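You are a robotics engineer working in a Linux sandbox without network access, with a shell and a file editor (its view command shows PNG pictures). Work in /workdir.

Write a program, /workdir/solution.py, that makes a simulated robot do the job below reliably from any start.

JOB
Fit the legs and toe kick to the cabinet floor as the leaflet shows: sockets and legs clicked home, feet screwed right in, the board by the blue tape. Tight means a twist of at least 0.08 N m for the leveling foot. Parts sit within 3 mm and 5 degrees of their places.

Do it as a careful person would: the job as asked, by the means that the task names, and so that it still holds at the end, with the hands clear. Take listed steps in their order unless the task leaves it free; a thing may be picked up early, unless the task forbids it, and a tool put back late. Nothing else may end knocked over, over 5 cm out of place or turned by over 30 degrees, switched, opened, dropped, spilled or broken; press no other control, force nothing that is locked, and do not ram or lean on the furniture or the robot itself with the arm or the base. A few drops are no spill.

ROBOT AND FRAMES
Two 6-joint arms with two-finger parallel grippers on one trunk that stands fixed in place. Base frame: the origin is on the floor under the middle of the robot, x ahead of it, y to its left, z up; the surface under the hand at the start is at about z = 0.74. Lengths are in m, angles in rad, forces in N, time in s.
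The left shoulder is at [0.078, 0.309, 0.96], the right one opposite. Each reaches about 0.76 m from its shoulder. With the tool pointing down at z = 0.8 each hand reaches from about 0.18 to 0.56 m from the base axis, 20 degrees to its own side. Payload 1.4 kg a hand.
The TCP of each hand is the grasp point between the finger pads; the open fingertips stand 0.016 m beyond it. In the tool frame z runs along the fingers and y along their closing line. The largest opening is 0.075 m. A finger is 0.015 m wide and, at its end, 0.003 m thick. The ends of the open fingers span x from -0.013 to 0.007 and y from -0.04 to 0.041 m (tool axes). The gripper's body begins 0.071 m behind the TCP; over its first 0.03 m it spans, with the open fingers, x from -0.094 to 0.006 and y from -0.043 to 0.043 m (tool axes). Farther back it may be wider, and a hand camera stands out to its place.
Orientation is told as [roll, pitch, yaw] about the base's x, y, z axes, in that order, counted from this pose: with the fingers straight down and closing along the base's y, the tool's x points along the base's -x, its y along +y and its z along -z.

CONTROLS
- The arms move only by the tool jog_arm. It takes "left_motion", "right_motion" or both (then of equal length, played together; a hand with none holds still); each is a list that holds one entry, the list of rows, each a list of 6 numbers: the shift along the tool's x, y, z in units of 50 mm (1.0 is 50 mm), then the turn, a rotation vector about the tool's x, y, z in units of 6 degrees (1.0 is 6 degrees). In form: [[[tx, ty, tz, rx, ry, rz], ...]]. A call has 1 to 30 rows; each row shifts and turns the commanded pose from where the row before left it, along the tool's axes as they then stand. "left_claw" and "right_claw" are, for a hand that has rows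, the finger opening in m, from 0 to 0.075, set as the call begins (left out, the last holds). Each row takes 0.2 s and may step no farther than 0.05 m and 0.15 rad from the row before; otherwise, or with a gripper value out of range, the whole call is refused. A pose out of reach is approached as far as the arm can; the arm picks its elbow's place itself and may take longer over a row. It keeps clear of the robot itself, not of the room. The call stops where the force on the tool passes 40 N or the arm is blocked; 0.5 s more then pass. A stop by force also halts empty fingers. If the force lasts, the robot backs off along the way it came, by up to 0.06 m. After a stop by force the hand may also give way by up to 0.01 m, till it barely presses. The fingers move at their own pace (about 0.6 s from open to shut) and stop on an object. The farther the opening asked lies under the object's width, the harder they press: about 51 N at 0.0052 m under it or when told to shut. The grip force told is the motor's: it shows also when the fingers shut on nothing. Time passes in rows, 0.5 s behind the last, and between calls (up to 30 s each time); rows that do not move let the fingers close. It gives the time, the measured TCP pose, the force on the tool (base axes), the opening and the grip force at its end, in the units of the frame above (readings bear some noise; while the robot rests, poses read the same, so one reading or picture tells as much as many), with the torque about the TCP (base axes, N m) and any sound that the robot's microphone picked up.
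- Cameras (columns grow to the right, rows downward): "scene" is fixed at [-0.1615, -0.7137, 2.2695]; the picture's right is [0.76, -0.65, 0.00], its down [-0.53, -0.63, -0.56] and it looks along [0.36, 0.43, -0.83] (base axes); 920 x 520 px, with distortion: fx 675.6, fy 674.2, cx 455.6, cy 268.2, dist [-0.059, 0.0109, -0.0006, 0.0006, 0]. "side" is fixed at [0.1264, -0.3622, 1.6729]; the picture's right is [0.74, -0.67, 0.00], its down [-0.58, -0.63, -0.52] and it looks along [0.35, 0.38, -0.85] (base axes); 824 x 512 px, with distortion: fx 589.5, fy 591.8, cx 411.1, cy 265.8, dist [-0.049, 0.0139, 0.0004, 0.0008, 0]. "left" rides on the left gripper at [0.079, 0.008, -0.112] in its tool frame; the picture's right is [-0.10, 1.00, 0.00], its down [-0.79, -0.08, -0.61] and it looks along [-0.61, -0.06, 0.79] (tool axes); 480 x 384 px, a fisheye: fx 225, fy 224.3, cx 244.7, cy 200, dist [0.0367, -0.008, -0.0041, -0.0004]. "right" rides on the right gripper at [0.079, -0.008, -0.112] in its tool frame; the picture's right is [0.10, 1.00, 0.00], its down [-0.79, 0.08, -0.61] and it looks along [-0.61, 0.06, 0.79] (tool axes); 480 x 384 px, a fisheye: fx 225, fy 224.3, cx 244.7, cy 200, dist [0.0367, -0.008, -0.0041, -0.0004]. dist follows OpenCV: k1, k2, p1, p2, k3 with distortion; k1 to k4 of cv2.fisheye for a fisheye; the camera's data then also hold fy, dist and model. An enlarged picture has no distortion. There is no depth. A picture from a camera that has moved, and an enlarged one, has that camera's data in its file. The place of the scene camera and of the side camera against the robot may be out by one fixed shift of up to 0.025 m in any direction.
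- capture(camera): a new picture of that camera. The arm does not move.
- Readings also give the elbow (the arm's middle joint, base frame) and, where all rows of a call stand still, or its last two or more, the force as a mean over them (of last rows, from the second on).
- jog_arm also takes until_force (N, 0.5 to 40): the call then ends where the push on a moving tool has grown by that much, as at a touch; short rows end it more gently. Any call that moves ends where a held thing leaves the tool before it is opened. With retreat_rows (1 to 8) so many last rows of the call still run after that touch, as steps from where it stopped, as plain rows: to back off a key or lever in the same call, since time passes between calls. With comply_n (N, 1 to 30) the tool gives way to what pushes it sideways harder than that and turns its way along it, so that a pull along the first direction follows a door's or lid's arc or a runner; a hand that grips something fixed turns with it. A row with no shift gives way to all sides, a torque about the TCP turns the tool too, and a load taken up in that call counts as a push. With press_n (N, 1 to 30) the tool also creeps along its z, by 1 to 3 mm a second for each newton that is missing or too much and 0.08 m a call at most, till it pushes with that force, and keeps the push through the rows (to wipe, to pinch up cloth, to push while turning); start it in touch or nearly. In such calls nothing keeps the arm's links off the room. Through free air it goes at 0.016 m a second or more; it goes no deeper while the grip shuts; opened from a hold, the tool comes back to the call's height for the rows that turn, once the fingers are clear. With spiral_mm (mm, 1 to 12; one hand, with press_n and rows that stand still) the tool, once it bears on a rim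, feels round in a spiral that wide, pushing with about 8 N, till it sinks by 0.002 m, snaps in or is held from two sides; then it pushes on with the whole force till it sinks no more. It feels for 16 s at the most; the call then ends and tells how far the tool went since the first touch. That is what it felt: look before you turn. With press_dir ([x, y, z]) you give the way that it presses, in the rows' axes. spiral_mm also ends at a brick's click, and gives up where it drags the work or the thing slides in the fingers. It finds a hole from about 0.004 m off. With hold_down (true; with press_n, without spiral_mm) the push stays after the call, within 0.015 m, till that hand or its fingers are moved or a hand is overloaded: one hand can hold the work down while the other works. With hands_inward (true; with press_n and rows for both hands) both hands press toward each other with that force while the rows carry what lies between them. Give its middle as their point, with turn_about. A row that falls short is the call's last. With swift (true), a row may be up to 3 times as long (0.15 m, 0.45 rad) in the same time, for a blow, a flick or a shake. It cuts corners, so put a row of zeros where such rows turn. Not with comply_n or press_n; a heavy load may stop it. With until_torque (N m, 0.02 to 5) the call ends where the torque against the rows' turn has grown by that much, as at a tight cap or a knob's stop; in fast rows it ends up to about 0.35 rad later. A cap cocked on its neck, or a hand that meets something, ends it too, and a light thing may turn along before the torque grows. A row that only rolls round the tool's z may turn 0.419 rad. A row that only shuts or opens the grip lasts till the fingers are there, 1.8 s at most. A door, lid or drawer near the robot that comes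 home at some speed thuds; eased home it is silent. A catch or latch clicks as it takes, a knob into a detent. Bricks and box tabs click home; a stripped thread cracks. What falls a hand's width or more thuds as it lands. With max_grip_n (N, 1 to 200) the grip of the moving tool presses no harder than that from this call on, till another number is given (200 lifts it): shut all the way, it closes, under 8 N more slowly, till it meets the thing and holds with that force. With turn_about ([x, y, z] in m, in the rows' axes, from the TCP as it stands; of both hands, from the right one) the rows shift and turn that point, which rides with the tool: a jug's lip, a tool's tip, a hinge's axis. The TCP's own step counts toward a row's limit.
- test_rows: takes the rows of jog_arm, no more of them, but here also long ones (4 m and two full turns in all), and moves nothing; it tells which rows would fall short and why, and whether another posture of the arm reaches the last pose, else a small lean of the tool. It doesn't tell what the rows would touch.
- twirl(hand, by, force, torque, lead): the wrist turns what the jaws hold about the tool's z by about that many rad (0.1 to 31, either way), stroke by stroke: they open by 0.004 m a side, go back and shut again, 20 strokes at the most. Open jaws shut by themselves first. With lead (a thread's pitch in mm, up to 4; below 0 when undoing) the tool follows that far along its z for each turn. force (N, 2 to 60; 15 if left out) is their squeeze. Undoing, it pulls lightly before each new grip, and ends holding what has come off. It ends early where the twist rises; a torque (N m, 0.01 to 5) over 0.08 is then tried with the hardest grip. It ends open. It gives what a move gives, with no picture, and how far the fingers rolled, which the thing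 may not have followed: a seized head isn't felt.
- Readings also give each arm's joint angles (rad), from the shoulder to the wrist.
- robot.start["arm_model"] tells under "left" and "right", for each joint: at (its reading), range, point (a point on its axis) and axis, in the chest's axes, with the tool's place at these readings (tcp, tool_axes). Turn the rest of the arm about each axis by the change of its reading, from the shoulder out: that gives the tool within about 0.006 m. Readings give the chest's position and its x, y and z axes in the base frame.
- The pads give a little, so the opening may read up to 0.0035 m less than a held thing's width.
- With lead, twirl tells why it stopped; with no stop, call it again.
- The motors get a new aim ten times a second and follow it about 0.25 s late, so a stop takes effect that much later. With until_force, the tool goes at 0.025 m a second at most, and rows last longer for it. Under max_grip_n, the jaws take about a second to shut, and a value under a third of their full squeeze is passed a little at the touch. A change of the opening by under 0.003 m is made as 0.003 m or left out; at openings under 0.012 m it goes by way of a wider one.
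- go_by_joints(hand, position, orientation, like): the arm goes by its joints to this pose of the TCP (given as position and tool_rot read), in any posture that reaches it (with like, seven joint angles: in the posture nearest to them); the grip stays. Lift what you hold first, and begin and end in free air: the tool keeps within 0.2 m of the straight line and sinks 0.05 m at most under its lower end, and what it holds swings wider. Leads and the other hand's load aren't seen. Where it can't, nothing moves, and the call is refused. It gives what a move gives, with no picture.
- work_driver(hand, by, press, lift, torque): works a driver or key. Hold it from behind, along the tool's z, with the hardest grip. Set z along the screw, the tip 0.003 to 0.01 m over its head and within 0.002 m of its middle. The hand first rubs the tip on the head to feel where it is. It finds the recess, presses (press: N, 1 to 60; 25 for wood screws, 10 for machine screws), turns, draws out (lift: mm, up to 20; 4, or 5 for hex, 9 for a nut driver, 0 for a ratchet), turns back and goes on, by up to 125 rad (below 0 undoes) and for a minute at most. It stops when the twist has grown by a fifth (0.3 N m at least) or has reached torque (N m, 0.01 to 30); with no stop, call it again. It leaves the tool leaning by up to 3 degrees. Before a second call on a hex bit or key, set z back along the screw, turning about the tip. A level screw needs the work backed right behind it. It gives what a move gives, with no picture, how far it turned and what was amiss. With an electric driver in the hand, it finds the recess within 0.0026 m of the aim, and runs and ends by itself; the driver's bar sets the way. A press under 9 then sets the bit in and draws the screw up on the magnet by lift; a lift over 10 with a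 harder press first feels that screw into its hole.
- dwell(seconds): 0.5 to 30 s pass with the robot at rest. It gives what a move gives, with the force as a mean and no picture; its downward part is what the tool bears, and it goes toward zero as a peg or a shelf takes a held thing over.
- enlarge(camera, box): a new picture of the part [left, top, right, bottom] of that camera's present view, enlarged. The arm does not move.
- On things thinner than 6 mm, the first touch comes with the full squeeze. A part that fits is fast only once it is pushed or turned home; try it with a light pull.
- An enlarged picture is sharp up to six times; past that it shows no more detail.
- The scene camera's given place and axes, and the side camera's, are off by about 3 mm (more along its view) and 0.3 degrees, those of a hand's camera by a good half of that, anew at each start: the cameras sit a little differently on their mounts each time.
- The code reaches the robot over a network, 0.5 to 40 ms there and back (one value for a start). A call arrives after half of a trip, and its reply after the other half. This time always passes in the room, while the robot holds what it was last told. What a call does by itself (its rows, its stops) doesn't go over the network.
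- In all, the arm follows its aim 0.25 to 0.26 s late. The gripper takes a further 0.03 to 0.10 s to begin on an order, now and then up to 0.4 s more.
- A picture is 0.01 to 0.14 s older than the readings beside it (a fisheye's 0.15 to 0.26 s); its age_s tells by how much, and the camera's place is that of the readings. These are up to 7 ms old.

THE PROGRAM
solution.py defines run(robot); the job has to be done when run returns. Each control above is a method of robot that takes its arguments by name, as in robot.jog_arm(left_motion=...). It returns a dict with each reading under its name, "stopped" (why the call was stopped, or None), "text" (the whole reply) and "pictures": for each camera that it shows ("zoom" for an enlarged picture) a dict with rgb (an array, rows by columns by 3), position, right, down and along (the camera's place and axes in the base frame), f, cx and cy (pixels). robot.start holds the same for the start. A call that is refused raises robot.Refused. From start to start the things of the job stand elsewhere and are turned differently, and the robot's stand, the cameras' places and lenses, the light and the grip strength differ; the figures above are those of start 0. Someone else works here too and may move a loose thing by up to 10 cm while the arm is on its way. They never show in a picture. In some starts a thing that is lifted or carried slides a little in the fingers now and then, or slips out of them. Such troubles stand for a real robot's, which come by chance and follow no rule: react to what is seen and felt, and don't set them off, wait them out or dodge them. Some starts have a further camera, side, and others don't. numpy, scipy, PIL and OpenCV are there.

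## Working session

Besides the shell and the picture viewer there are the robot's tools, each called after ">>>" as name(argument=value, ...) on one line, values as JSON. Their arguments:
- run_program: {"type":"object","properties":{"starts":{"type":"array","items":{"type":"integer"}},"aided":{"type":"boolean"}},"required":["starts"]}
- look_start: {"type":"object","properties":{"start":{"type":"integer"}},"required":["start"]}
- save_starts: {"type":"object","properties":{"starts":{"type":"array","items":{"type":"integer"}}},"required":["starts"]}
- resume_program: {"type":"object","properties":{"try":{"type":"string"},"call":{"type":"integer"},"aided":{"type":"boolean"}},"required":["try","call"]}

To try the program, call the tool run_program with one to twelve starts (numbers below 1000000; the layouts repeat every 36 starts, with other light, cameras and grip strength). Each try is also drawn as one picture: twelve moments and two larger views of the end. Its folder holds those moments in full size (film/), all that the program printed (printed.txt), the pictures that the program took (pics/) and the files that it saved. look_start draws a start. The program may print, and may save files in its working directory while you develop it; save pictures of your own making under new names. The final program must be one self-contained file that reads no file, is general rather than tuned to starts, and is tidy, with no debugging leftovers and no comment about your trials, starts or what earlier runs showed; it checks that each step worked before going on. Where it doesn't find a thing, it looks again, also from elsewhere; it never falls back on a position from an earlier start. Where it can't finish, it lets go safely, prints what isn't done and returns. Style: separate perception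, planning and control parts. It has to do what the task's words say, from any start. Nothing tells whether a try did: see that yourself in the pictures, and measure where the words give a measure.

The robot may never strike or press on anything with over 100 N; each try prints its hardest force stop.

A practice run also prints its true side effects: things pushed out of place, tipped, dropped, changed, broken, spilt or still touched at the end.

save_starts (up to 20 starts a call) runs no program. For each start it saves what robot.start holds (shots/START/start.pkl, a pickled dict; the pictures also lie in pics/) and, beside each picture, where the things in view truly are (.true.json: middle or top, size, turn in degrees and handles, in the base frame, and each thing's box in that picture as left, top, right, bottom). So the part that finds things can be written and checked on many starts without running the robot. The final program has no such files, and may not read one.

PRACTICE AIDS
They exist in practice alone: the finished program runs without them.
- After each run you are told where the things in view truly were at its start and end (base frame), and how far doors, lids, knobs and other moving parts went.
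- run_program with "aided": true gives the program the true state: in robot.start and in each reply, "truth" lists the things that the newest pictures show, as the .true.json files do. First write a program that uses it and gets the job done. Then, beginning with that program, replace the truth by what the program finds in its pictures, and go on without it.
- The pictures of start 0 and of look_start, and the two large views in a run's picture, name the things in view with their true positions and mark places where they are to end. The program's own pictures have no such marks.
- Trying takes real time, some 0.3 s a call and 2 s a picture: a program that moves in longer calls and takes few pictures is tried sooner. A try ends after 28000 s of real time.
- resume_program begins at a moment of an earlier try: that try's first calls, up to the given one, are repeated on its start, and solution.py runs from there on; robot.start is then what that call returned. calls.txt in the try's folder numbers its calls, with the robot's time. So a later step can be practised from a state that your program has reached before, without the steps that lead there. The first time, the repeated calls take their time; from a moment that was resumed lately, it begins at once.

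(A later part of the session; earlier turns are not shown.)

>>> run_program(starts=[263,264,265,266,267,268,269,270,271,272,273,274])

```text
start 263: the program ran to its end; ended at 2086 s after 1319 calls; force stops 0; side effects: none; picture: runs/068_start263/film.png
truly, at the start (base frame, m): cabinet floor middle [0.38, 0.276, 0.749], turned -89.0 degrees; toe kick clip middle [0.33, -0.102, 0.755], turned -80.0 degrees; toe kick clip middle [0.447, -0.115, 0.755], turned -105.0 degrees; toe kick board middle [0.567, 0.281, 0.784], turned -90.0 degrees; leg socket middle [0.273, 0.538, 0.763], turned -90.0 degrees; cabinet leg middle [0.249, 0.644, 0.756], turned -5.0 degrees; leveling foot middle [0.445, -0.206, 0.759], turned -47.0 degrees; leg socket middle [0.358, 0.538, 0.763], turned -90.0 degrees; cabinet leg middle [0.367, 0.622, 0.756], turned 22.0 degrees; leveling foot middle [0.638, 0.022, 0.759], turned -5.0 degrees; leg socket middle [0.443, 0.538, 0.763], turned -90.0 degrees; cabinet leg middle [0.479, 0.603, 0.756], turned 115.0 degrees; leveling foot middle [0.229, -0.004, 0.759], turned 121.0 degrees; leg socket middle [0.528, 0.538, 0.763], turned -90.0 degrees; cabinet leg middle [0.597, 0.616, 0.756], turned -76.0 degrees; leveling foot middle [0.61, -0.122, 0.759], turned -61.0 degrees
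truly, at the end (base frame, m): cabinet floor middle [0.381, 0.275, 0.749], turned -89.0 degrees; toe kick clip middle [0.473, 0.121, 0.778], turned -92.0 degrees; toe kick clip middle [0.47, 0.431, 0.778], turned -89.0 degrees; toe kick board middle [0.498, 0.275, 0.811], turned -89.0 degrees; leg socket middle [0.457, 0.431, 0.767], turned -89.0 degrees; cabinet leg middle [0.461, 0.121, 0.803], turned -158.0 degrees; leveling foot middle [0.457, 0.431, 0.838], turned 1.0 degrees; leg socket middle [0.461, 0.121, 0.767], turned -153.0 degrees; cabinet leg middle [0.301, 0.43, 0.803], turned 57.0 degrees; leveling foot middle [0.301, 0.43, 0.838], turned -142.0 degrees; leg socket middle [0.305, 0.12, 0.767], turned 59.0 degrees; cabinet leg middle [0.457, 0.431, 0.803], turned -42.0 degrees; leveling foot middle [0.461, 0.121, 0.838], turned -35.0 degrees; leg socket middle [0.301, 0.43, 0.767], turned 110.0 degrees; cabinet leg middle [0.305, 0.12, 0.803], turned -147.0 degrees; leveling foot middle [0.305, 0.12, 0.838], turned 147.0 degrees
Setback: the cabinet floor is not where it was.
Done: the sockets, clips, legs, feet and the board are fitted.

start 264: the program ran to its end; ended at 3660 s after 1744 calls; force stops 0; side effects: lg leg3 on the floor; picture: runs/068_start264/film.png
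truly, at the start (base frame, m): cabinet floor middle [0.435, 0.168, 0.749], turned -90.0 degrees; toe kick clip middle [0.355, -0.206, 0.755], turned 59.0 degrees; toe kick clip middle [0.53, -0.302, 0.755], turned 66.0 degrees; toe kick board middle [0.618, 0.17, 0.784], turned -90.0 degrees; leg socket middle [0.323, 0.438, 0.763], turned -90.0 degrees; cabinet leg middle [0.33, 0.524, 0.756], turned -71.0 degrees; leveling foot middle [0.322, -0.098, 0.759], turned -90.0 degrees; leg socket middle [0.408, 0.438, 0.763], turned -90.0 degrees; cabinet leg middle [0.414, 0.522, 0.756], turned 101.0 degrees; leveling foot middle [0.615, -0.089, 0.759], turned -168.0 degrees; leg socket middle [0.493, 0.438, 0.763], turned -90.0 degrees; cabinet leg middle [0.586, 0.533, 0.756], turned -100.0 degrees; leveling foot middle [0.485, -0.144, 0.759], turned 99.0 degrees; leg socket middle [0.578, 0.438, 0.763], turned -90.0 degrees; cabinet leg middle [0.498, 0.529, 0.756], turned 28.0 degrees; leveling foot middle [0.589, -0.199, 0.759], turned 125.0 degrees
truly, at the end (base frame, m): cabinet floor middle [0.413, 0.21, 0.749], turned -92.0 degrees; toe kick clip middle [0.482, 0.485, 0.768], turned 104.0 degrees; toe kick clip middle [0.507, 0.363, 0.778], turned -87.0 degrees; toe kick board middle [0.618, 0.17, 0.784], turned -90.0 degrees; leg socket middle [0.495, 0.363, 0.767], turned -103.0 degrees; cabinet leg middle [0.487, 0.054, 0.798], turned 109.0 degrees; leveling foot middle [0.322, -0.098, 0.759], turned -90.0 degrees; leg socket middle [0.339, 0.368, 0.767], turned -85.0 degrees; cabinet leg middle [0.486, 0.493, 0.761], turned -148.0 degrees; leveling foot middle [0.615, -0.089, 0.759], turned -168.0 degrees; leg socket middle [0.33, 0.058, 0.767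], turned -152.0 degrees; cabinet leg middle [0.495, 0.363, 0.803], turned 104.0 degrees; leveling foot middle [0.485, -0.144, 0.759], turned 99.0 degrees; leg socket middle [0.449, 0.491, 0.766], turned 91.0 degrees; cabinet leg middle [0.497, 0.834, 0.016], turned 172.0 degrees; leveling foot middle [0.589, -0.199, 0.759], turned 125.0 degrees
Setback: the leg did not go right home.
Setback: the cabinet floor is not where it was.
Setback: a leg is not where it was.
Setback: the socket that is to take the leg is not where it should be.
Setback: the socket that is to take the leg is not where it should be.
Setback: the leg did not go right home.
Setback: a leg is not where it was.
Setback: no leg is at hand.
Setback: no leg is at hand.
Setback: no leg is at hand.
Setback: no leg is at hand.
Setback: no leg is at hand.
Setback: no leg is at hand.
Setback: no leg is at hand.
Setback: no leg is at hand.
Setback: no leg is at hand.
Not done: the leg at the right plain hole.
Not done: the leg at the left plain hole.
Not done: the foot at the right tape-side hole.
Not done: the foot at the left tape-side hole.
Not done: the foot at the right plain hole.
Not done: the foot at the left plain hole.
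Not done: the board.

start 265: the program ran to its end; ended at 2111 s after 1321 calls; force stops 0; side effects: none; picture: runs/068_start265/film.png
truly, at the start (base frame, m): cabinet floor middle [0.367, 0.072, 0.749], turned -89.0 degrees; toe kick clip middle [0.614, -0.268, 0.755], turned -20.0 degrees; toe kick clip middle [0.446, -0.309, 0.755], turned -91.0 degrees; toe kick board middle [0.568, 0.07, 0.784], turned -90.0 degrees; leg socket middle [0.272, 0.338, 0.763], turned -90.0 degrees; cabinet leg middle [0.287, 0.433, 0.756], turned 174.0 degrees; leveling foot middle [0.272, -0.198, 0.759], turned -90.0 degrees; leg socket middle [0.358, 0.338, 0.763], turned -90.0 degrees; cabinet leg middle [0.383, 0.423, 0.756], turned -118.0 degrees; leveling foot middle [0.357, -0.198, 0.759], turned -90.0 degrees; leg socket middle [0.443, 0.338, 0.763], turned -90.0 degrees; cabinet leg middle [0.582, 0.442, 0.756], turned 79.0 degrees; leveling foot middle [0.442, -0.198, 0.759], turned -90.0 degrees; leg socket middle [0.528, 0.338, 0.763], turned -90.0 degrees; cabinet leg middle [0.507, 0.424, 0.756], turned -102.0 degrees; leveling foot middle [0.295, -0.335, 0.759], turned -62.0 degrees
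truly, at the end (base frame, m): cabinet floor middle [0.369, 0.071, 0.749], turned -89.0 degrees; toe kick clip middle [0.457, 0.227, 0.778], turned -89.0 degrees; toe kick clip middle [0.461, -0.083, 0.778], turned -88.0 degrees; toe kick board middle [0.486, 0.073, 0.811], turned -89.0 degrees; leg socket middle [0.444, 0.227, 0.767], turned -119.0 degrees; cabinet leg middle [0.293, -0.085, 0.803], turned -159.0 degrees; leveling foot middle [0.288, 0.225, 0.838], turned 113.0 degrees; leg socket middle [0.293, -0.085, 0.767], turned 13.0 degrees; cabinet leg middle [0.444, 0.227, 0.803], turned 123.0 degrees; leveling foot middle [0.444, 0.227, 0.838], turned -71.0 degrees; leg socket middle [0.449, -0.083, 0.767], turned -136.0 degrees; cabinet leg middle [0.288, 0.225, 0.803], turned 60.0 degrees; leveling foot middle [0.449, -0.083, 0.838], turned -72.0 degrees; leg socket middle [0.288, 0.225, 0.767], turned 112.0 degrees; cabinet leg middle [0.449, -0.083, 0.803], turned 98.0 degrees; leveling foot middle [0.293, -0.085, 0.838], turned 150.0 degrees
Setback: the clip did not come up with the hand.
Setback: the left arm did not get through (stopped in row 5 (left hand): the held thing left the tool; the commanded pose is now the measured one).
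Setback: the left arm did not get through (stopped in row 6 (left hand): the held thing left the tool; the commanded pose is now the measured one).
Done: the sockets, clips, legs, feet and the board are fitted.

start 266: the program ran to its end; ended at 1838 s after 1182 calls; force stops 0; side effects: none; picture: runs/068_start266/film.png
truly, at the start (base frame, m): cabinet floor middle [0.375, 0.202, 0.749], turned -92.0 degrees; toe kick clip middle [0.289, -0.18, 0.755], turned -90.0 degrees; toe kick clip middle [0.478, -0.149, 0.755], turned -116.0 degrees; toe kick board middle [0.568, 0.22, 0.784], turned -90.0 degrees; leg socket middle [0.273, 0.488, 0.763], turned -90.0 degrees; cabinet leg middle [0.322, 0.587, 0.756], turned 129.0 degrees; leveling foot middle [0.296, -0.084, 0.759], turned 114.0 degrees; leg socket middle [0.358, 0.488, 0.763], turned -90.0 degrees; cabinet leg middle [0.402, 0.628, 0.756], turned -91.0 degrees; leveling foot middle [0.582, -0.145, 0.759], turned 142.0 degrees; leg socket middle [0.443, 0.488, 0.763], turned -90.0 degrees; cabinet leg middle [0.471, 0.547, 0.756], turned 175.0 degrees; leveling foot middle [0.439, -0.252, 0.759], turned 5.0 degrees; leg socket middle [0.528, 0.488, 0.763], turned -90.0 degrees; cabinet leg middle [0.642, 0.529, 0.78], turned -105.0 degrees; leveling foot middle [0.608, -0.049, 0.759], turned -64.0 degrees
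truly, at the end (base frame, m): cabinet floor middle [0.373, 0.202, 0.749], turned -92.0 degrees; toe kick clip middle [0.458, 0.044, 0.778], turned -93.0 degrees; toe kick clip middle [0.469, 0.354, 0.778], turned -92.0 degrees; toe kick board middle [0.489, 0.198, 0.811], turned -92.0 degrees; leg socket middle [0.29, 0.05, 0.767], turned 14.0 degrees; cabinet leg middle [0.457, 0.355, 0.803], turned -156.0 degrees; leveling foot middle [0.446, 0.045, 0.838], turned 175.0 degrees; leg socket middle [0.457, 0.355, 0.767], turned -101.0 degrees; cabinet leg middle [0.29, 0.05, 0.803], turned -146.0 degrees; leveling foot middle [0.29, 0.05, 0.838], turned -13.0 degrees; leg socket middle [0.446, 0.045, 0.767], turned -74.0 degrees; cabinet leg middle [0.301, 0.36, 0.803], turned -95.0 degrees; leveling foot middle [0.457, 0.355, 0.838], turned 74.0 degrees; leg socket middle [0.301, 0.36, 0.767], turned -48.0 degrees; cabinet leg middle [0.446, 0.045, 0.803], turned -157.0 degrees; leveling foot middle [0.301, 0.36, 0.838], turned -174.0 degrees
Done: the sockets, clips, legs, feet and the board are fitted.

start 267: the program ran to its end; ended at 2347 s after 1409 calls; force stops 0; side effects: none; picture: runs/068_start267/film.png
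truly, at the start (base frame, m): cabinet floor middle [0.496, 0.189, 0.749], turned -91.0 degrees; toe kick clip middle [0.454, -0.182, 0.755], turned 163.0 degrees; toe kick clip middle [0.458, -0.296, 0.755], turned -93.0 degrees; toe kick board middle [0.668, 0.17, 0.784], turned -90.0 degrees; leg socket middle [0.372, 0.438, 0.763], turned -90.0 degrees; cabinet leg middle [0.368, 0.509, 0.756], turned 4.0 degrees; leveling foot middle [0.364, -0.132, 0.759], turned 102.0 degrees; leg socket middle [0.458, 0.438, 0.763], turned -90.0 degrees; cabinet leg middle [0.497, 0.501, 0.78], turned -112.0 degrees; leveling foot middle [0.458, -0.098, 0.759], turned -90.0 degrees; leg socket middle [0.543, 0.438, 0.763], turned -90.0 degrees; cabinet leg middle [0.648, 0.503, 0.756], turned 170.0 degrees; leveling foot middle [0.571, -0.172, 0.759], turned 91.0 degrees; leg socket middle [0.628, 0.438, 0.763], turned -90.0 degrees; cabinet leg middle [0.566, 0.515, 0.756], turned -76.0 degrees; leveling foot middle [0.646, -0.242, 0.759], turned -113.0 degrees
truly, at the end (base frame, m): cabinet floor middle [0.464, 0.188, 0.749], turned -91.0 degrees; toe kick clip middle [0.558, 0.341, 0.778], turned -91.0 degrees; toe kick clip middle [0.551, 0.031, 0.778], turned -91.0 degrees; toe kick board middle [0.581, 0.186, 0.811], turned -91.0 degrees; leg socket middle [0.539, 0.032, 0.767], turned -139.0 degrees; cabinet leg middle [0.546, 0.342, 0.803], turned -138.0 degrees; leveling foot middle [0.546, 0.342, 0.838], turned -156.0 degrees; leg socket middle [0.546, 0.342, 0.767], turned -113.0 degrees; cabinet leg middle [0.539, 0.032, 0.803], turned -163.0 degrees; leveling foot middle [0.539, 0.032, 0.838], turned -90.0 degrees; leg socket middle [0.383, 0.035, 0.767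], turned -65.0 degrees; cabinet leg middle [0.383, 0.035, 0.803], turned -128.0 degrees; leveling foot middle [0.383, 0.035, 0.838], turned -77.0 degrees; leg socket middle [0.39, 0.345, 0.767], turned 66.0 degrees; cabinet leg middle [0.39, 0.345, 0.803], turned -108.0 degrees; leveling foot middle [0.39, 0.345, 0.838], turned 120.0 degrees
Setback: a clip is not where it was.
Setback: a leg is not where it was.
Setback: a leg is not where it was.
Setback: a leg is not where it was.
Done: the sockets, clips, legs, feet and the board are fitted.

start 268: the program ran to its end; ended at 2092 s after 1372 calls; force stops 1, the hardest at 42 N; side effects: none; picture: runs/068_start268/film.png
truly, at the start (base frame, m): cabinet floor middle [0.371, 0.066, 0.749], turned -87.0 degrees; toe kick clip middle [0.368, -0.287, 0.755], turned -67.0 degrees; toe kick clip middle [0.576, -0.303, 0.755], turned 48.0 degrees; toe kick board middle [0.568, 0.07, 0.784], turned -90.0 degrees; leg socket middle [0.273, 0.338, 0.763], turned -90.0 degrees; cabinet leg middle [0.297, 0.398, 0.756], turned -180.0 degrees; leveling foot middle [0.272, -0.198, 0.759], turned -90.0 degrees; leg socket middle [0.358, 0.338, 0.763], turned -90.0 degrees; cabinet leg middle [0.338, 0.454, 0.756], turned 11.0 degrees; leveling foot middle [0.46, -0.279, 0.759], turned -115.0 degrees; leg socket middle [0.443, 0.338, 0.763], turned -90.0 degrees; cabinet leg middle [0.414, 0.42, 0.756], turned -139.0 degrees; leveling foot middle [0.442, -0.198, 0.759], turned -90.0 degrees; leg socket middle [0.528, 0.338, 0.763], turned -90.0 degrees; cabinet leg middle [0.541, 0.435, 0.756], turned 87.0 degrees; leveling foot middle [0.526, -0.405, 0.759], turned 75.0 degrees
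truly, at the end (base frame, m): cabinet floor middle [0.372, 0.067, 0.749], turned -87.0 degrees; toe kick clip middle [0.469, -0.084, 0.778], turned -88.0 degrees; toe kick clip middle [0.455, 0.226, 0.778], turned -86.0 degrees; toe kick board middle [0.488, 0.074, 0.811], turned -87.0 degrees; leg socket middle [0.301, -0.091, 0.767], turned -1.0 degrees; cabinet leg middle [0.287, 0.219, 0.803], turned 64.0 degrees; leveling foot middle [0.443, 0.226, 0.838], turned -17.0 degrees; leg socket middle [0.443, 0.226, 0.767], turned -105.0 degrees; cabinet leg middle [0.443, 0.226, 0.803], turned -170.0 degrees; leveling foot middle [0.301, -0.091, 0.838], turned 88.0 degrees; leg socket middle [0.457, -0.084, 0.767], turned -155.0 degrees; cabinet leg middle [0.457, -0.084, 0.803], turned -141.0 degrees; leveling foot middle [0.457, -0.084, 0.838], turned -78.0 degrees; leg socket middle [0.287, 0.219, 0.767], turned 30.0 degrees; cabinet leg middle [0.301, -0.091, 0.803], turned -98.0 degrees; leveling foot middle [0.287, 0.219, 0.838], turned -51.0 degrees
Setback: the leg did not go right home.
Done: the sockets, clips, legs, feet and the board are fitted.

start 269: the program ran to its end; ended at 2033 s after 1256 calls; force stops 0; side effects: none; picture: runs/068_start269/film.png
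truly, at the start (base frame, m): cabinet floor middle [0.223, 0.473, 0.749], turned -43.0 degrees; toe kick clip middle [0.444, 0.18, 0.755], turned 179.0 degrees; toe kick clip middle [0.526, 0.253, 0.755], turned 176.0 degrees; toe kick board middle [0.352, 0.593, 0.784], turned -45.0 degrees; leg socket middle [-0.09, 0.557, 0.762], turned 44.0 degrees; cabinet leg middle [-0.107, 0.65, 0.756], turned -121.0 degrees; leveling foot middle [0.333, 0.194, 0.759], turned -45.0 degrees; leg socket middle [0.014, 0.633, 0.763], turned -45.0 degrees; cabinet leg middle [-0.023, 0.707, 0.756], turned -23.0 degrees; leveling foot middle [0.64, 0.212, 0.759], turned -119.0 degrees; leg socket middle [0.074, 0.693, 0.763], turned -45.0 degrees; cabinet leg middle [0.011, 0.772, 0.756], turned -94.0 degrees; leveling foot middle [0.415, 0.084, 0.759], turned -137.0 degrees; leg socket middle [0.134, 0.753, 0.763], turned -45.0 degrees; cabinet leg middle [0.101, 0.845, 0.756], turned -79.0 degrees; leveling foot middle [0.647, 0.456, 0.759], turned -67.0 degrees
truly, at the end (base frame, m): cabinet floor middle [0.22, 0.47, 0.749], turned -43.0 degrees; toe kick clip middle [0.167, 0.641, 0.779], turned -42.0 degrees; toe kick clip middle [0.395, 0.432, 0.779], turned -42.0 degrees; toe kick board middle [0.3, 0.557, 0.81], turned -43.0 degrees; leg socket middle [0.387, 0.423, 0.767], turned -98.0 degrees; cabinet leg middle [0.159, 0.633, 0.803], turned -140.0 degrees; leveling foot middle [0.159, 0.633, 0.838], turned 7.0 degrees; leg socket middle [0.281, 0.308, 0.767], turned 24.0 degrees; cabinet leg middle [0.281, 0.308, 0.803], turned 54.0 degrees; leveling foot middle [0.281, 0.308, 0.838], turned 44.0 degrees; leg socket middle [0.159, 0.633, 0.767], turned -59.0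 degrees; cabinet leg middle [0.387, 0.423, 0.803], turned -78.0 degrees; leveling foot middle [0.387, 0.423, 0.838], turned -95.0 degrees; leg socket middle [0.053, 0.518, 0.767], turned 91.0 degrees; cabinet leg middle [0.053, 0.518, 0.803], turned -1.0 degrees; leveling foot middle [0.053, 0.518, 0.838], turned 126.0 degrees
Done: the sockets, clips, legs, feet and the board are fitted.

start 270: the program ran to its end; ended at 2046 s after 1287 calls; force stops 0; side effects: none; picture: runs/068_start270/film.png
truly, at the start (base frame, m): cabinet floor middle [0.493, 0.105, 0.749], turned -89.0 degrees; toe kick clip middle [0.389, -0.309, 0.755], turned -34.0 degrees; toe kick clip middle [0.556, -0.208, 0.755], turned 146.0 degrees; toe kick board middle [0.668, 0.12, 0.784], turned -90.0 degrees; leg socket middle [0.334, 0.383, 0.762], turned 125.0 degrees; cabinet leg middle [0.383, 0.526, 0.756], turned 134.0 degrees; leveling foot middle [0.661, -0.159, 0.759], turned 123.0 degrees; leg socket middle [0.431, 0.434, 0.761], turned -134.0 degrees; cabinet leg middle [0.474, 0.497, 0.756], turned 109.0 degrees; leveling foot middle [0.332, -0.164, 0.759], turned 175.0 degrees; leg socket middle [0.548, 0.436, 0.762], turned -177.0 degrees; cabinet leg middle [0.546, 0.498, 0.756], turned 3.0 degrees; leveling foot middle [0.486, -0.305, 0.759], turned 71.0 degrees; leg socket middle [0.628, 0.388, 0.763], turned -90.0 degrees; cabinet leg middle [0.653, 0.479, 0.756], turned 120.0 degrees; leveling foot middle [0.671, -0.303, 0.759], turned 22.0 degrees
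truly, at the end (base frame, m): cabinet floor middle [0.463, 0.105, 0.749], turned -89.0 degrees; toe kick clip middle [0.556, -0.048, 0.778], turned -89.0 degrees; toe kick clip middle [0.549, 0.262, 0.778], turned -89.0 degrees; toe kick board middle [0.579, 0.107, 0.811], turned -89.0 degrees; leg socket middle [0.537, 0.262, 0.767], turned 171.0 degrees; cabinet leg middle [0.537, 0.262, 0.803], turned -157.0 degrees; leveling foot middle [0.381, 0.258, 0.838], turned -21.0 degrees; leg socket middle [0.544, -0.048, 0.767], turned 109.0 degrees; cabinet leg middle [0.544, -0.048, 0.803], turned 168.0 degrees; leveling foot middle [0.537, 0.262, 0.838], turned -170.0 degrees; leg socket middle [0.388, -0.051, 0.767], turned -59.0 degrees; cabinet leg middle [0.388, -0.051, 0.803], turned -19.0 degrees; leveling foot middle [0.544, -0.048, 0.838], turned 99.0 degrees; leg socket middle [0.381, 0.258, 0.767], turned 68.0 degrees; cabinet leg middle [0.381, 0.258, 0.803], turned 62.0 degrees; leveling foot middle [0.388, -0.051, 0.838], turned -140.0 degrees
Done: the sockets, clips, legs, feet and the board are fitted.

start 271: the program ran to its end; ended at 2067 s after 1398 calls; force stops 0; side effects: none; picture: runs/068_start271/film.png
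truly, at the start (base frame, m): cabinet floor middle [0.431, 0.075, 0.749], turned -89.0 degrees; toe kick clip middle [0.348, -0.351, 0.755], turned -26.0 degrees; toe kick clip middle [0.591, -0.338, 0.755], turned -88.0 degrees; toe kick board middle [0.646, 0.095, 0.784], turned -90.0 degrees; leg socket middle [0.323, 0.338, 0.763], turned -90.0 degrees; cabinet leg middle [0.328, 0.425, 0.756], turned 115.0 degrees; leveling foot middle [0.322, -0.198, 0.759], turned -90.0 degrees; leg socket middle [0.408, 0.338, 0.763], turned -90.0 degrees; cabinet leg middle [0.413, 0.43, 0.756], turned -121.0 degrees; leveling foot middle [0.614, -0.217, 0.759], turned 128.0 degrees; leg socket middle [0.493, 0.338, 0.763], turned -90.0 degrees; cabinet leg middle [0.513, 0.477, 0.756], turned -105.0 degrees; leveling foot middle [0.492, -0.198, 0.759], turned -90.0 degrees; leg socket middle [0.578, 0.338, 0.763], turned -90.0 degrees; cabinet leg middle [0.622, 0.409, 0.756], turned 136.0 degrees; leveling foot middle [0.44, -0.286, 0.759], turned 23.0 degrees
truly, at the end (base frame, m): cabinet floor middle [0.431, 0.075, 0.749], turned -89.0 degrees; toe kick clip middle [0.524, -0.078, 0.778], turned -89.0 degrees; toe kick clip middle [0.518, 0.231, 0.778], turned -91.0 degrees; toe kick board middle [0.548, 0.077, 0.811], turned -89.0 degrees; leg socket middle [0.356, -0.081, 0.767], turned 80.0 degrees; cabinet leg middle [0.512, -0.078, 0.803], turned 158.0 degrees; leveling foot middle [0.512, -0.078, 0.838], turned -96.0 degrees; leg socket middle [0.506, 0.231, 0.767], turned -92.0 degrees; cabinet leg middle [0.506, 0.231, 0.803], turned -104.0 degrees; leveling foot middle [0.35, 0.228, 0.838], turned 21.0 degrees; leg socket middle [0.512, -0.078, 0.767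], turned -135.0 degrees; cabinet leg middle [0.356, -0.081, 0.803], turned 13.0 degrees; leveling foot middle [0.506, 0.231, 0.838], turned -50.0 degrees; leg socket middle [0.35, 0.228, 0.767], turned 165.0 degrees; cabinet leg middle [0.35, 0.228, 0.803], turned -65.0 degrees; leveling foot middle [0.356, -0.081, 0.838], turned -135.0 degrees
Done: the sockets, clips, legs, feet and the board are fitted.

start 272: the program ran to its end; ended at 2062 s after 1292 calls; force stops 0; side effects: none; picture: runs/068_start272/film.png
truly, at the start (base frame, m): cabinet floor middle [0.434, 0.18, 0.749], turned -93.0 degrees; toe kick clip middle [0.334, -0.204, 0.755], turned -76.0 degrees; toe kick clip middle [0.631, -0.22, 0.755], turned 117.0 degrees; toe kick board middle [0.618, 0.17, 0.784], turned -90.0 degrees; leg socket middle [0.275, 0.466, 0.761], turned 17.0 degrees; cabinet leg middle [0.347, 0.575, 0.756], turned -22.0 degrees; leveling foot middle [0.284, -0.116, 0.759], turned -65.0 degrees; leg socket middle [0.408, 0.438, 0.763], turned -90.0 degrees; cabinet leg middle [0.36, 0.503, 0.756], turned -28.0 degrees; leveling foot middle [0.442, -0.172, 0.759], turned -171.0 degrees; leg socket middle [0.493, 0.438, 0.763], turned -90.0 degrees; cabinet leg middle [0.447, 0.544, 0.756], turned -101.0 degrees; leveling foot middle [0.492, -0.098, 0.759], turned -90.0 degrees; leg socket middle [0.578, 0.438, 0.763], turned -90.0 degrees; cabinet leg middle [0.621, 0.525, 0.756], turned -154.0 degrees; leveling foot middle [0.455, -0.285, 0.759], turned -19.0 degrees
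truly, at the end (base frame, m): cabinet floor middle [0.424, 0.18, 0.749], turned -93.0 degrees; toe kick clip middle [0.505, 0.02, 0.778], turned -94.0 degrees; toe kick clip middle [0.523, 0.33, 0.778], turned -92.0 degrees; toe kick board middle [0.541, 0.175, 0.81], turned -93.0 degrees; leg socket middle [0.354, 0.339, 0.767], turned -169.0 degrees; cabinet leg middle [0.493, 0.021, 0.803], turned 105.0 degrees; leveling foot middle [0.493, 0.021, 0.838], turned 40.0 degrees; leg socket middle [0.338, 0.03, 0.767], turned 40.0 degrees; cabinet leg middle [0.354, 0.339, 0.803], turned -7.0 degrees; leveling foot middle [0.338, 0.03, 0.838], turned 21.0 degrees; leg socket middle [0.51, 0.331, 0.767], turned -54.0 degrees; cabinet leg middle [0.338, 0.03, 0.803], turned 22.0 degrees; leveling foot middle [0.512, 0.331, 0.839], turned -58.0 degrees; leg socket middle [0.493, 0.021, 0.767], turned -136.0 degrees; cabinet leg middle [0.511, 0.331, 0.804], turned 100.0 degrees; leveling foot middle [0.354, 0.339, 0.838], turned -131.0 degrees
Done: the sockets, clips, legs, feet and the board are fitted.

start 273: the program ran to its end; ended at 2370 s after 1410 calls; force stops 1, the hardest at 49 N; side effects: none; picture: runs/068_start273/film.png
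truly, at the start (base frame, m): cabinet floor middle [0.474, 0.074, 0.749], turned -94.0 degrees; toe kick clip middle [0.539, -0.381, 0.755], turned 81.0 degrees; toe kick clip middle [0.761, -0.188, 0.755], turned 15.0 degrees; toe kick board middle [0.668, 0.07, 0.784], turned -90.0 degrees; leg socket middle [0.372, 0.391, 0.762], turned 47.0 degrees; cabinet leg middle [0.391, 0.466, 0.756], turned -110.0 degrees; leveling foot middle [0.372, -0.198, 0.759], turned -90.0 degrees; leg socket middle [0.458, 0.338, 0.763], turned -90.0 degrees; cabinet leg middle [0.453, 0.401, 0.78], turned -93.0 degrees; leveling foot middle [0.457, -0.198, 0.759], turned -90.0 degrees; leg socket middle [0.538, 0.379, 0.761], turned 66.0 degrees; cabinet leg middle [0.486, 0.468, 0.756], turned 16.0 degrees; leveling foot middle [0.385, -0.279, 0.759], turned -120.0 degrees; leg socket middle [0.628, 0.338, 0.763], turned -90.0 degrees; cabinet leg middle [0.625, 0.441, 0.756], turned -10.0 degrees; leveling foot middle [0.574, -0.233, 0.759], turned -171.0 degrees
truly, at the end (base frame, m): cabinet floor middle [0.442, 0.076, 0.749], turned -94.0 degrees; toe kick clip middle [0.52, -0.085, 0.778], turned -93.0 degrees; toe kick clip middle [0.544, 0.224, 0.778], turned -94.0 degrees; toe kick board middle [0.558, 0.068, 0.811], turned -94.0 degrees; leg socket middle [0.532, 0.225, 0.767], turned 5.0 degrees; cabinet leg middle [0.532, 0.225, 0.803], turned -138.0 degrees; leveling foot middle [0.508, -0.084, 0.838], turned -76.0 degrees; leg socket middle [0.352, -0.072, 0.767], turned 74.0 degrees; cabinet leg middle [0.508, -0.084, 0.803], turned -150.0 degrees; leveling foot middle [0.532, 0.225, 0.838], turned -89.0 degrees; leg socket middle [0.508, -0.084, 0.767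], turned -23.0 degrees; cabinet leg middle [0.352, -0.072, 0.803], turned -100.0 degrees; leveling foot middle [0.352, -0.072, 0.838], turned 78.0 degrees; leg socket middle [0.376, 0.237, 0.767], turned 64.0 degrees; cabinet leg middle [0.376, 0.237, 0.803], turned 171.0 degrees; leveling foot middle [0.376, 0.237, 0.838], turned -31.0 degrees
Setback: something is in the fingers' way to the leg.
Setback: a leg lies otherwise than it seemed.
Done: the sockets, clips, legs, feet and the board are fitted.

start 274: the program ran to its end; ended at 3715 s after 1595 calls; force stops 0; side effects: none; picture: runs/068_start274/film.png
truly, at the start (base frame, m): cabinet floor middle [0.421, 0.059, 0.749], turned -89.0 degrees; toe kick clip middle [0.365, -0.403, 0.755], turned -40.0 degrees; toe kick clip middle [0.487, -0.399, 0.755], turned -107.0 degrees; toe kick board middle [0.618, 0.07, 0.784], turned -90.0 degrees; leg socket middle [0.323, 0.338, 0.763], turned -90.0 degrees; cabinet leg middle [0.306, 0.44, 0.756], turned 122.0 degrees; leveling foot middle [0.322, -0.198, 0.759], turned -90.0 degrees; leg socket middle [0.408, 0.338, 0.763], turned -90.0 degrees; cabinet leg middle [0.371, 0.433, 0.756], turned -96.0 degrees; leveling foot middle [0.598, -0.284, 0.759], turned -106.0 degrees; leg socket middle [0.493, 0.338, 0.763], turned -90.0 degrees; cabinet leg middle [0.475, 0.432, 0.756], turned -173.0 degrees; leveling foot middle [0.316, -0.281, 0.759], turned -154.0 degrees; leg socket middle [0.578, 0.338, 0.763], turned -90.0 degrees; cabinet leg middle [0.712, 0.366, 0.756], turned 127.0 degrees; leveling foot middle [0.429, -0.26, 0.759], turned 53.0 degrees
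truly, at the end (base frame, m): cabinet floor middle [0.419, 0.058, 0.749], turned -88.0 degrees; toe kick clip middle [0.514, -0.094, 0.778], turned -86.0 degrees; toe kick clip middle [0.504, 0.216, 0.778], turned -86.0 degrees; toe kick board middle [0.618, 0.07, 0.784], turned -90.0 degrees; leg socket middle [0.346, -0.1, 0.767], turned -153.0 degrees; cabinet leg middle [0.502, -0.094, 0.803], turned 161.0 degrees; leveling foot middle [0.322, -0.198, 0.759], turned -90.0 degrees; leg socket middle [0.492, 0.215, 0.767], turned -66.0 degrees; cabinet leg middle [0.492, 0.215, 0.803], turned -158.0 degrees; leveling foot middle [0.598, -0.284, 0.759], turned -106.0 degrees; leg socket middle [0.502, -0.095, 0.767], turned -131.0 degrees; cabinet leg middle [0.346, -0.1, 0.803], turned -149.0 degrees; leveling foot middle [0.316, -0.281, 0.759], turned -154.0 degrees; leg socket middle [0.336, 0.21, 0.767], turned -116.0 degrees; cabinet leg middle [0.693, 0.348, 0.756], turned -134.0 degrees; leveling foot middle [0.429, -0.26, 0.759], turned 53.0 degrees
Setback: no leg is at hand.
Setback: no leg is at hand.
Setback: no leg is at hand.
Setback: no leg is at hand.
Setback: no leg is at hand.
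Setback: no leg is at hand.
Setback: no leg is at hand.
Setback: no leg is at hand.
Setback: no leg is at hand.
Setback: no leg is at hand.
Not done: the leg at the left plain hole.
Not done: the foot at the right tape-side hole.
Not done: the foot at the left tape-side hole.
Not done: the foot at the right plain hole.
Not done: the foot at the left plain hole.
Not done: the board.
```

View /workdir/runs/068_start274/film.png

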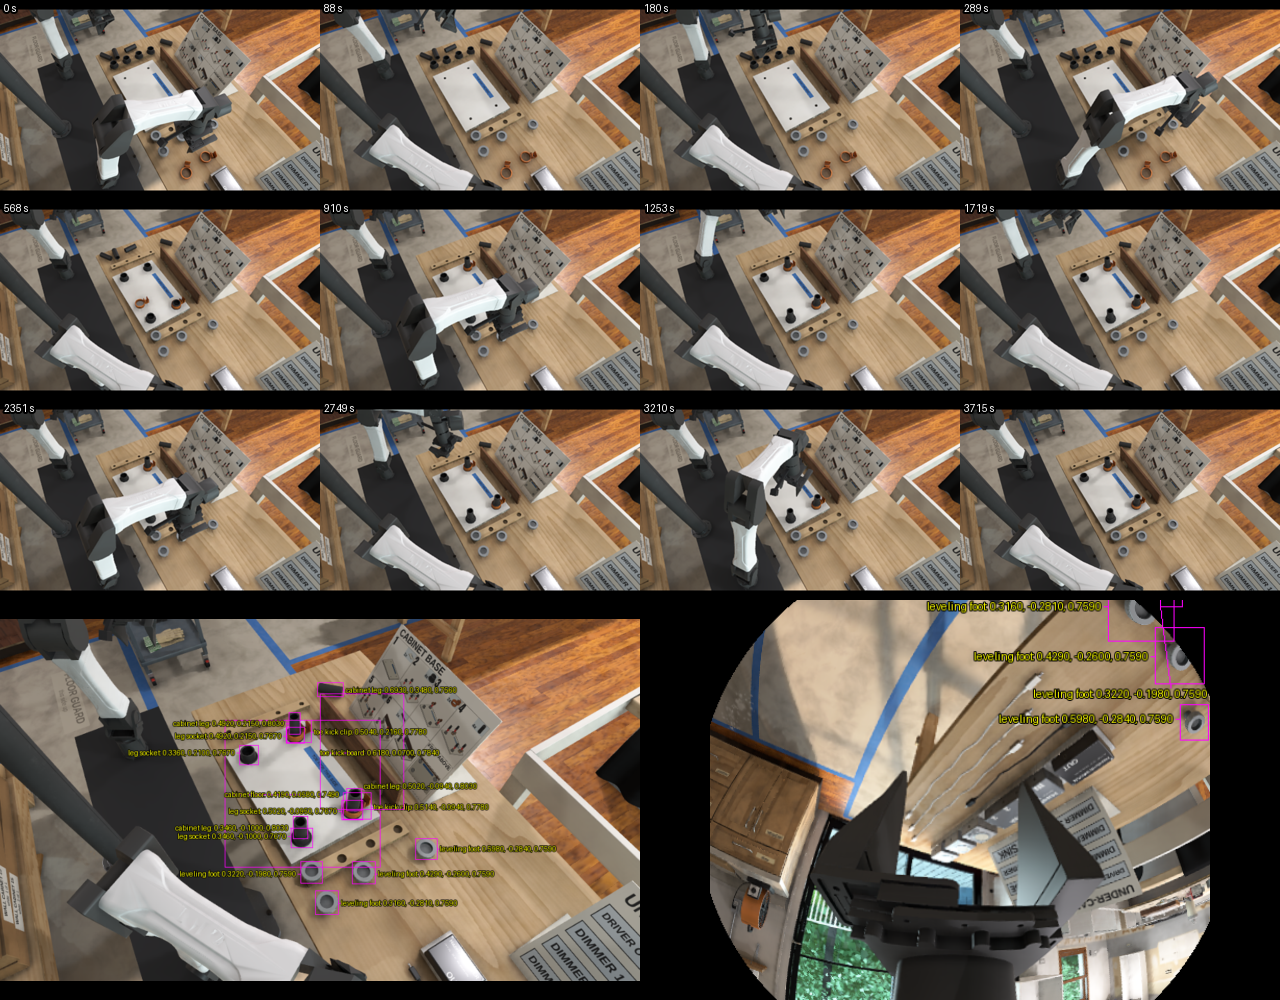

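View /workdir/runs/068_start264/film.png

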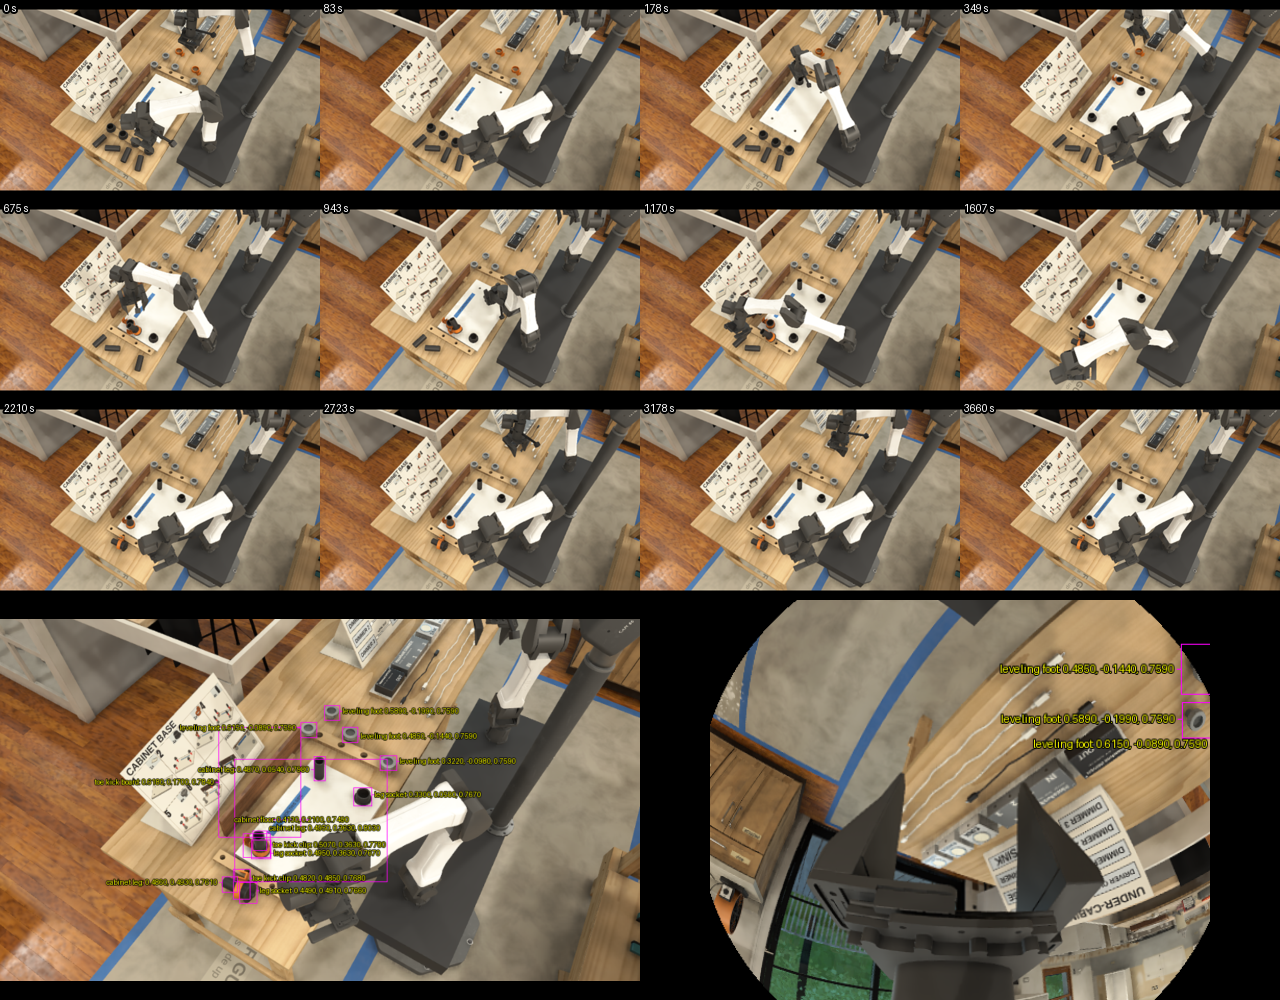

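```bash
cd /workdir; cmp solution.py runs/068_start274/solution.py && echo same as tested; grep -nE "open\(|truth|pickle|np\.load|imread|imwrite" solution.py; grep -nE "^(import|from) " solution.py; wc -l solution.py
```

```text
same as tested
6:import copy
7:import itertools
8:import re
9:from contextlib import contextmanager, suppress
10:from dataclasses import dataclass
11:from functools import cached_property
13:import cv2
14:import numpy as np
15:from scipy.ndimage import gaussian_filter1d
16:from scipy.optimize import least_squares
17:from scipy.spatial.transform import Rotation
3040 solution.py
```

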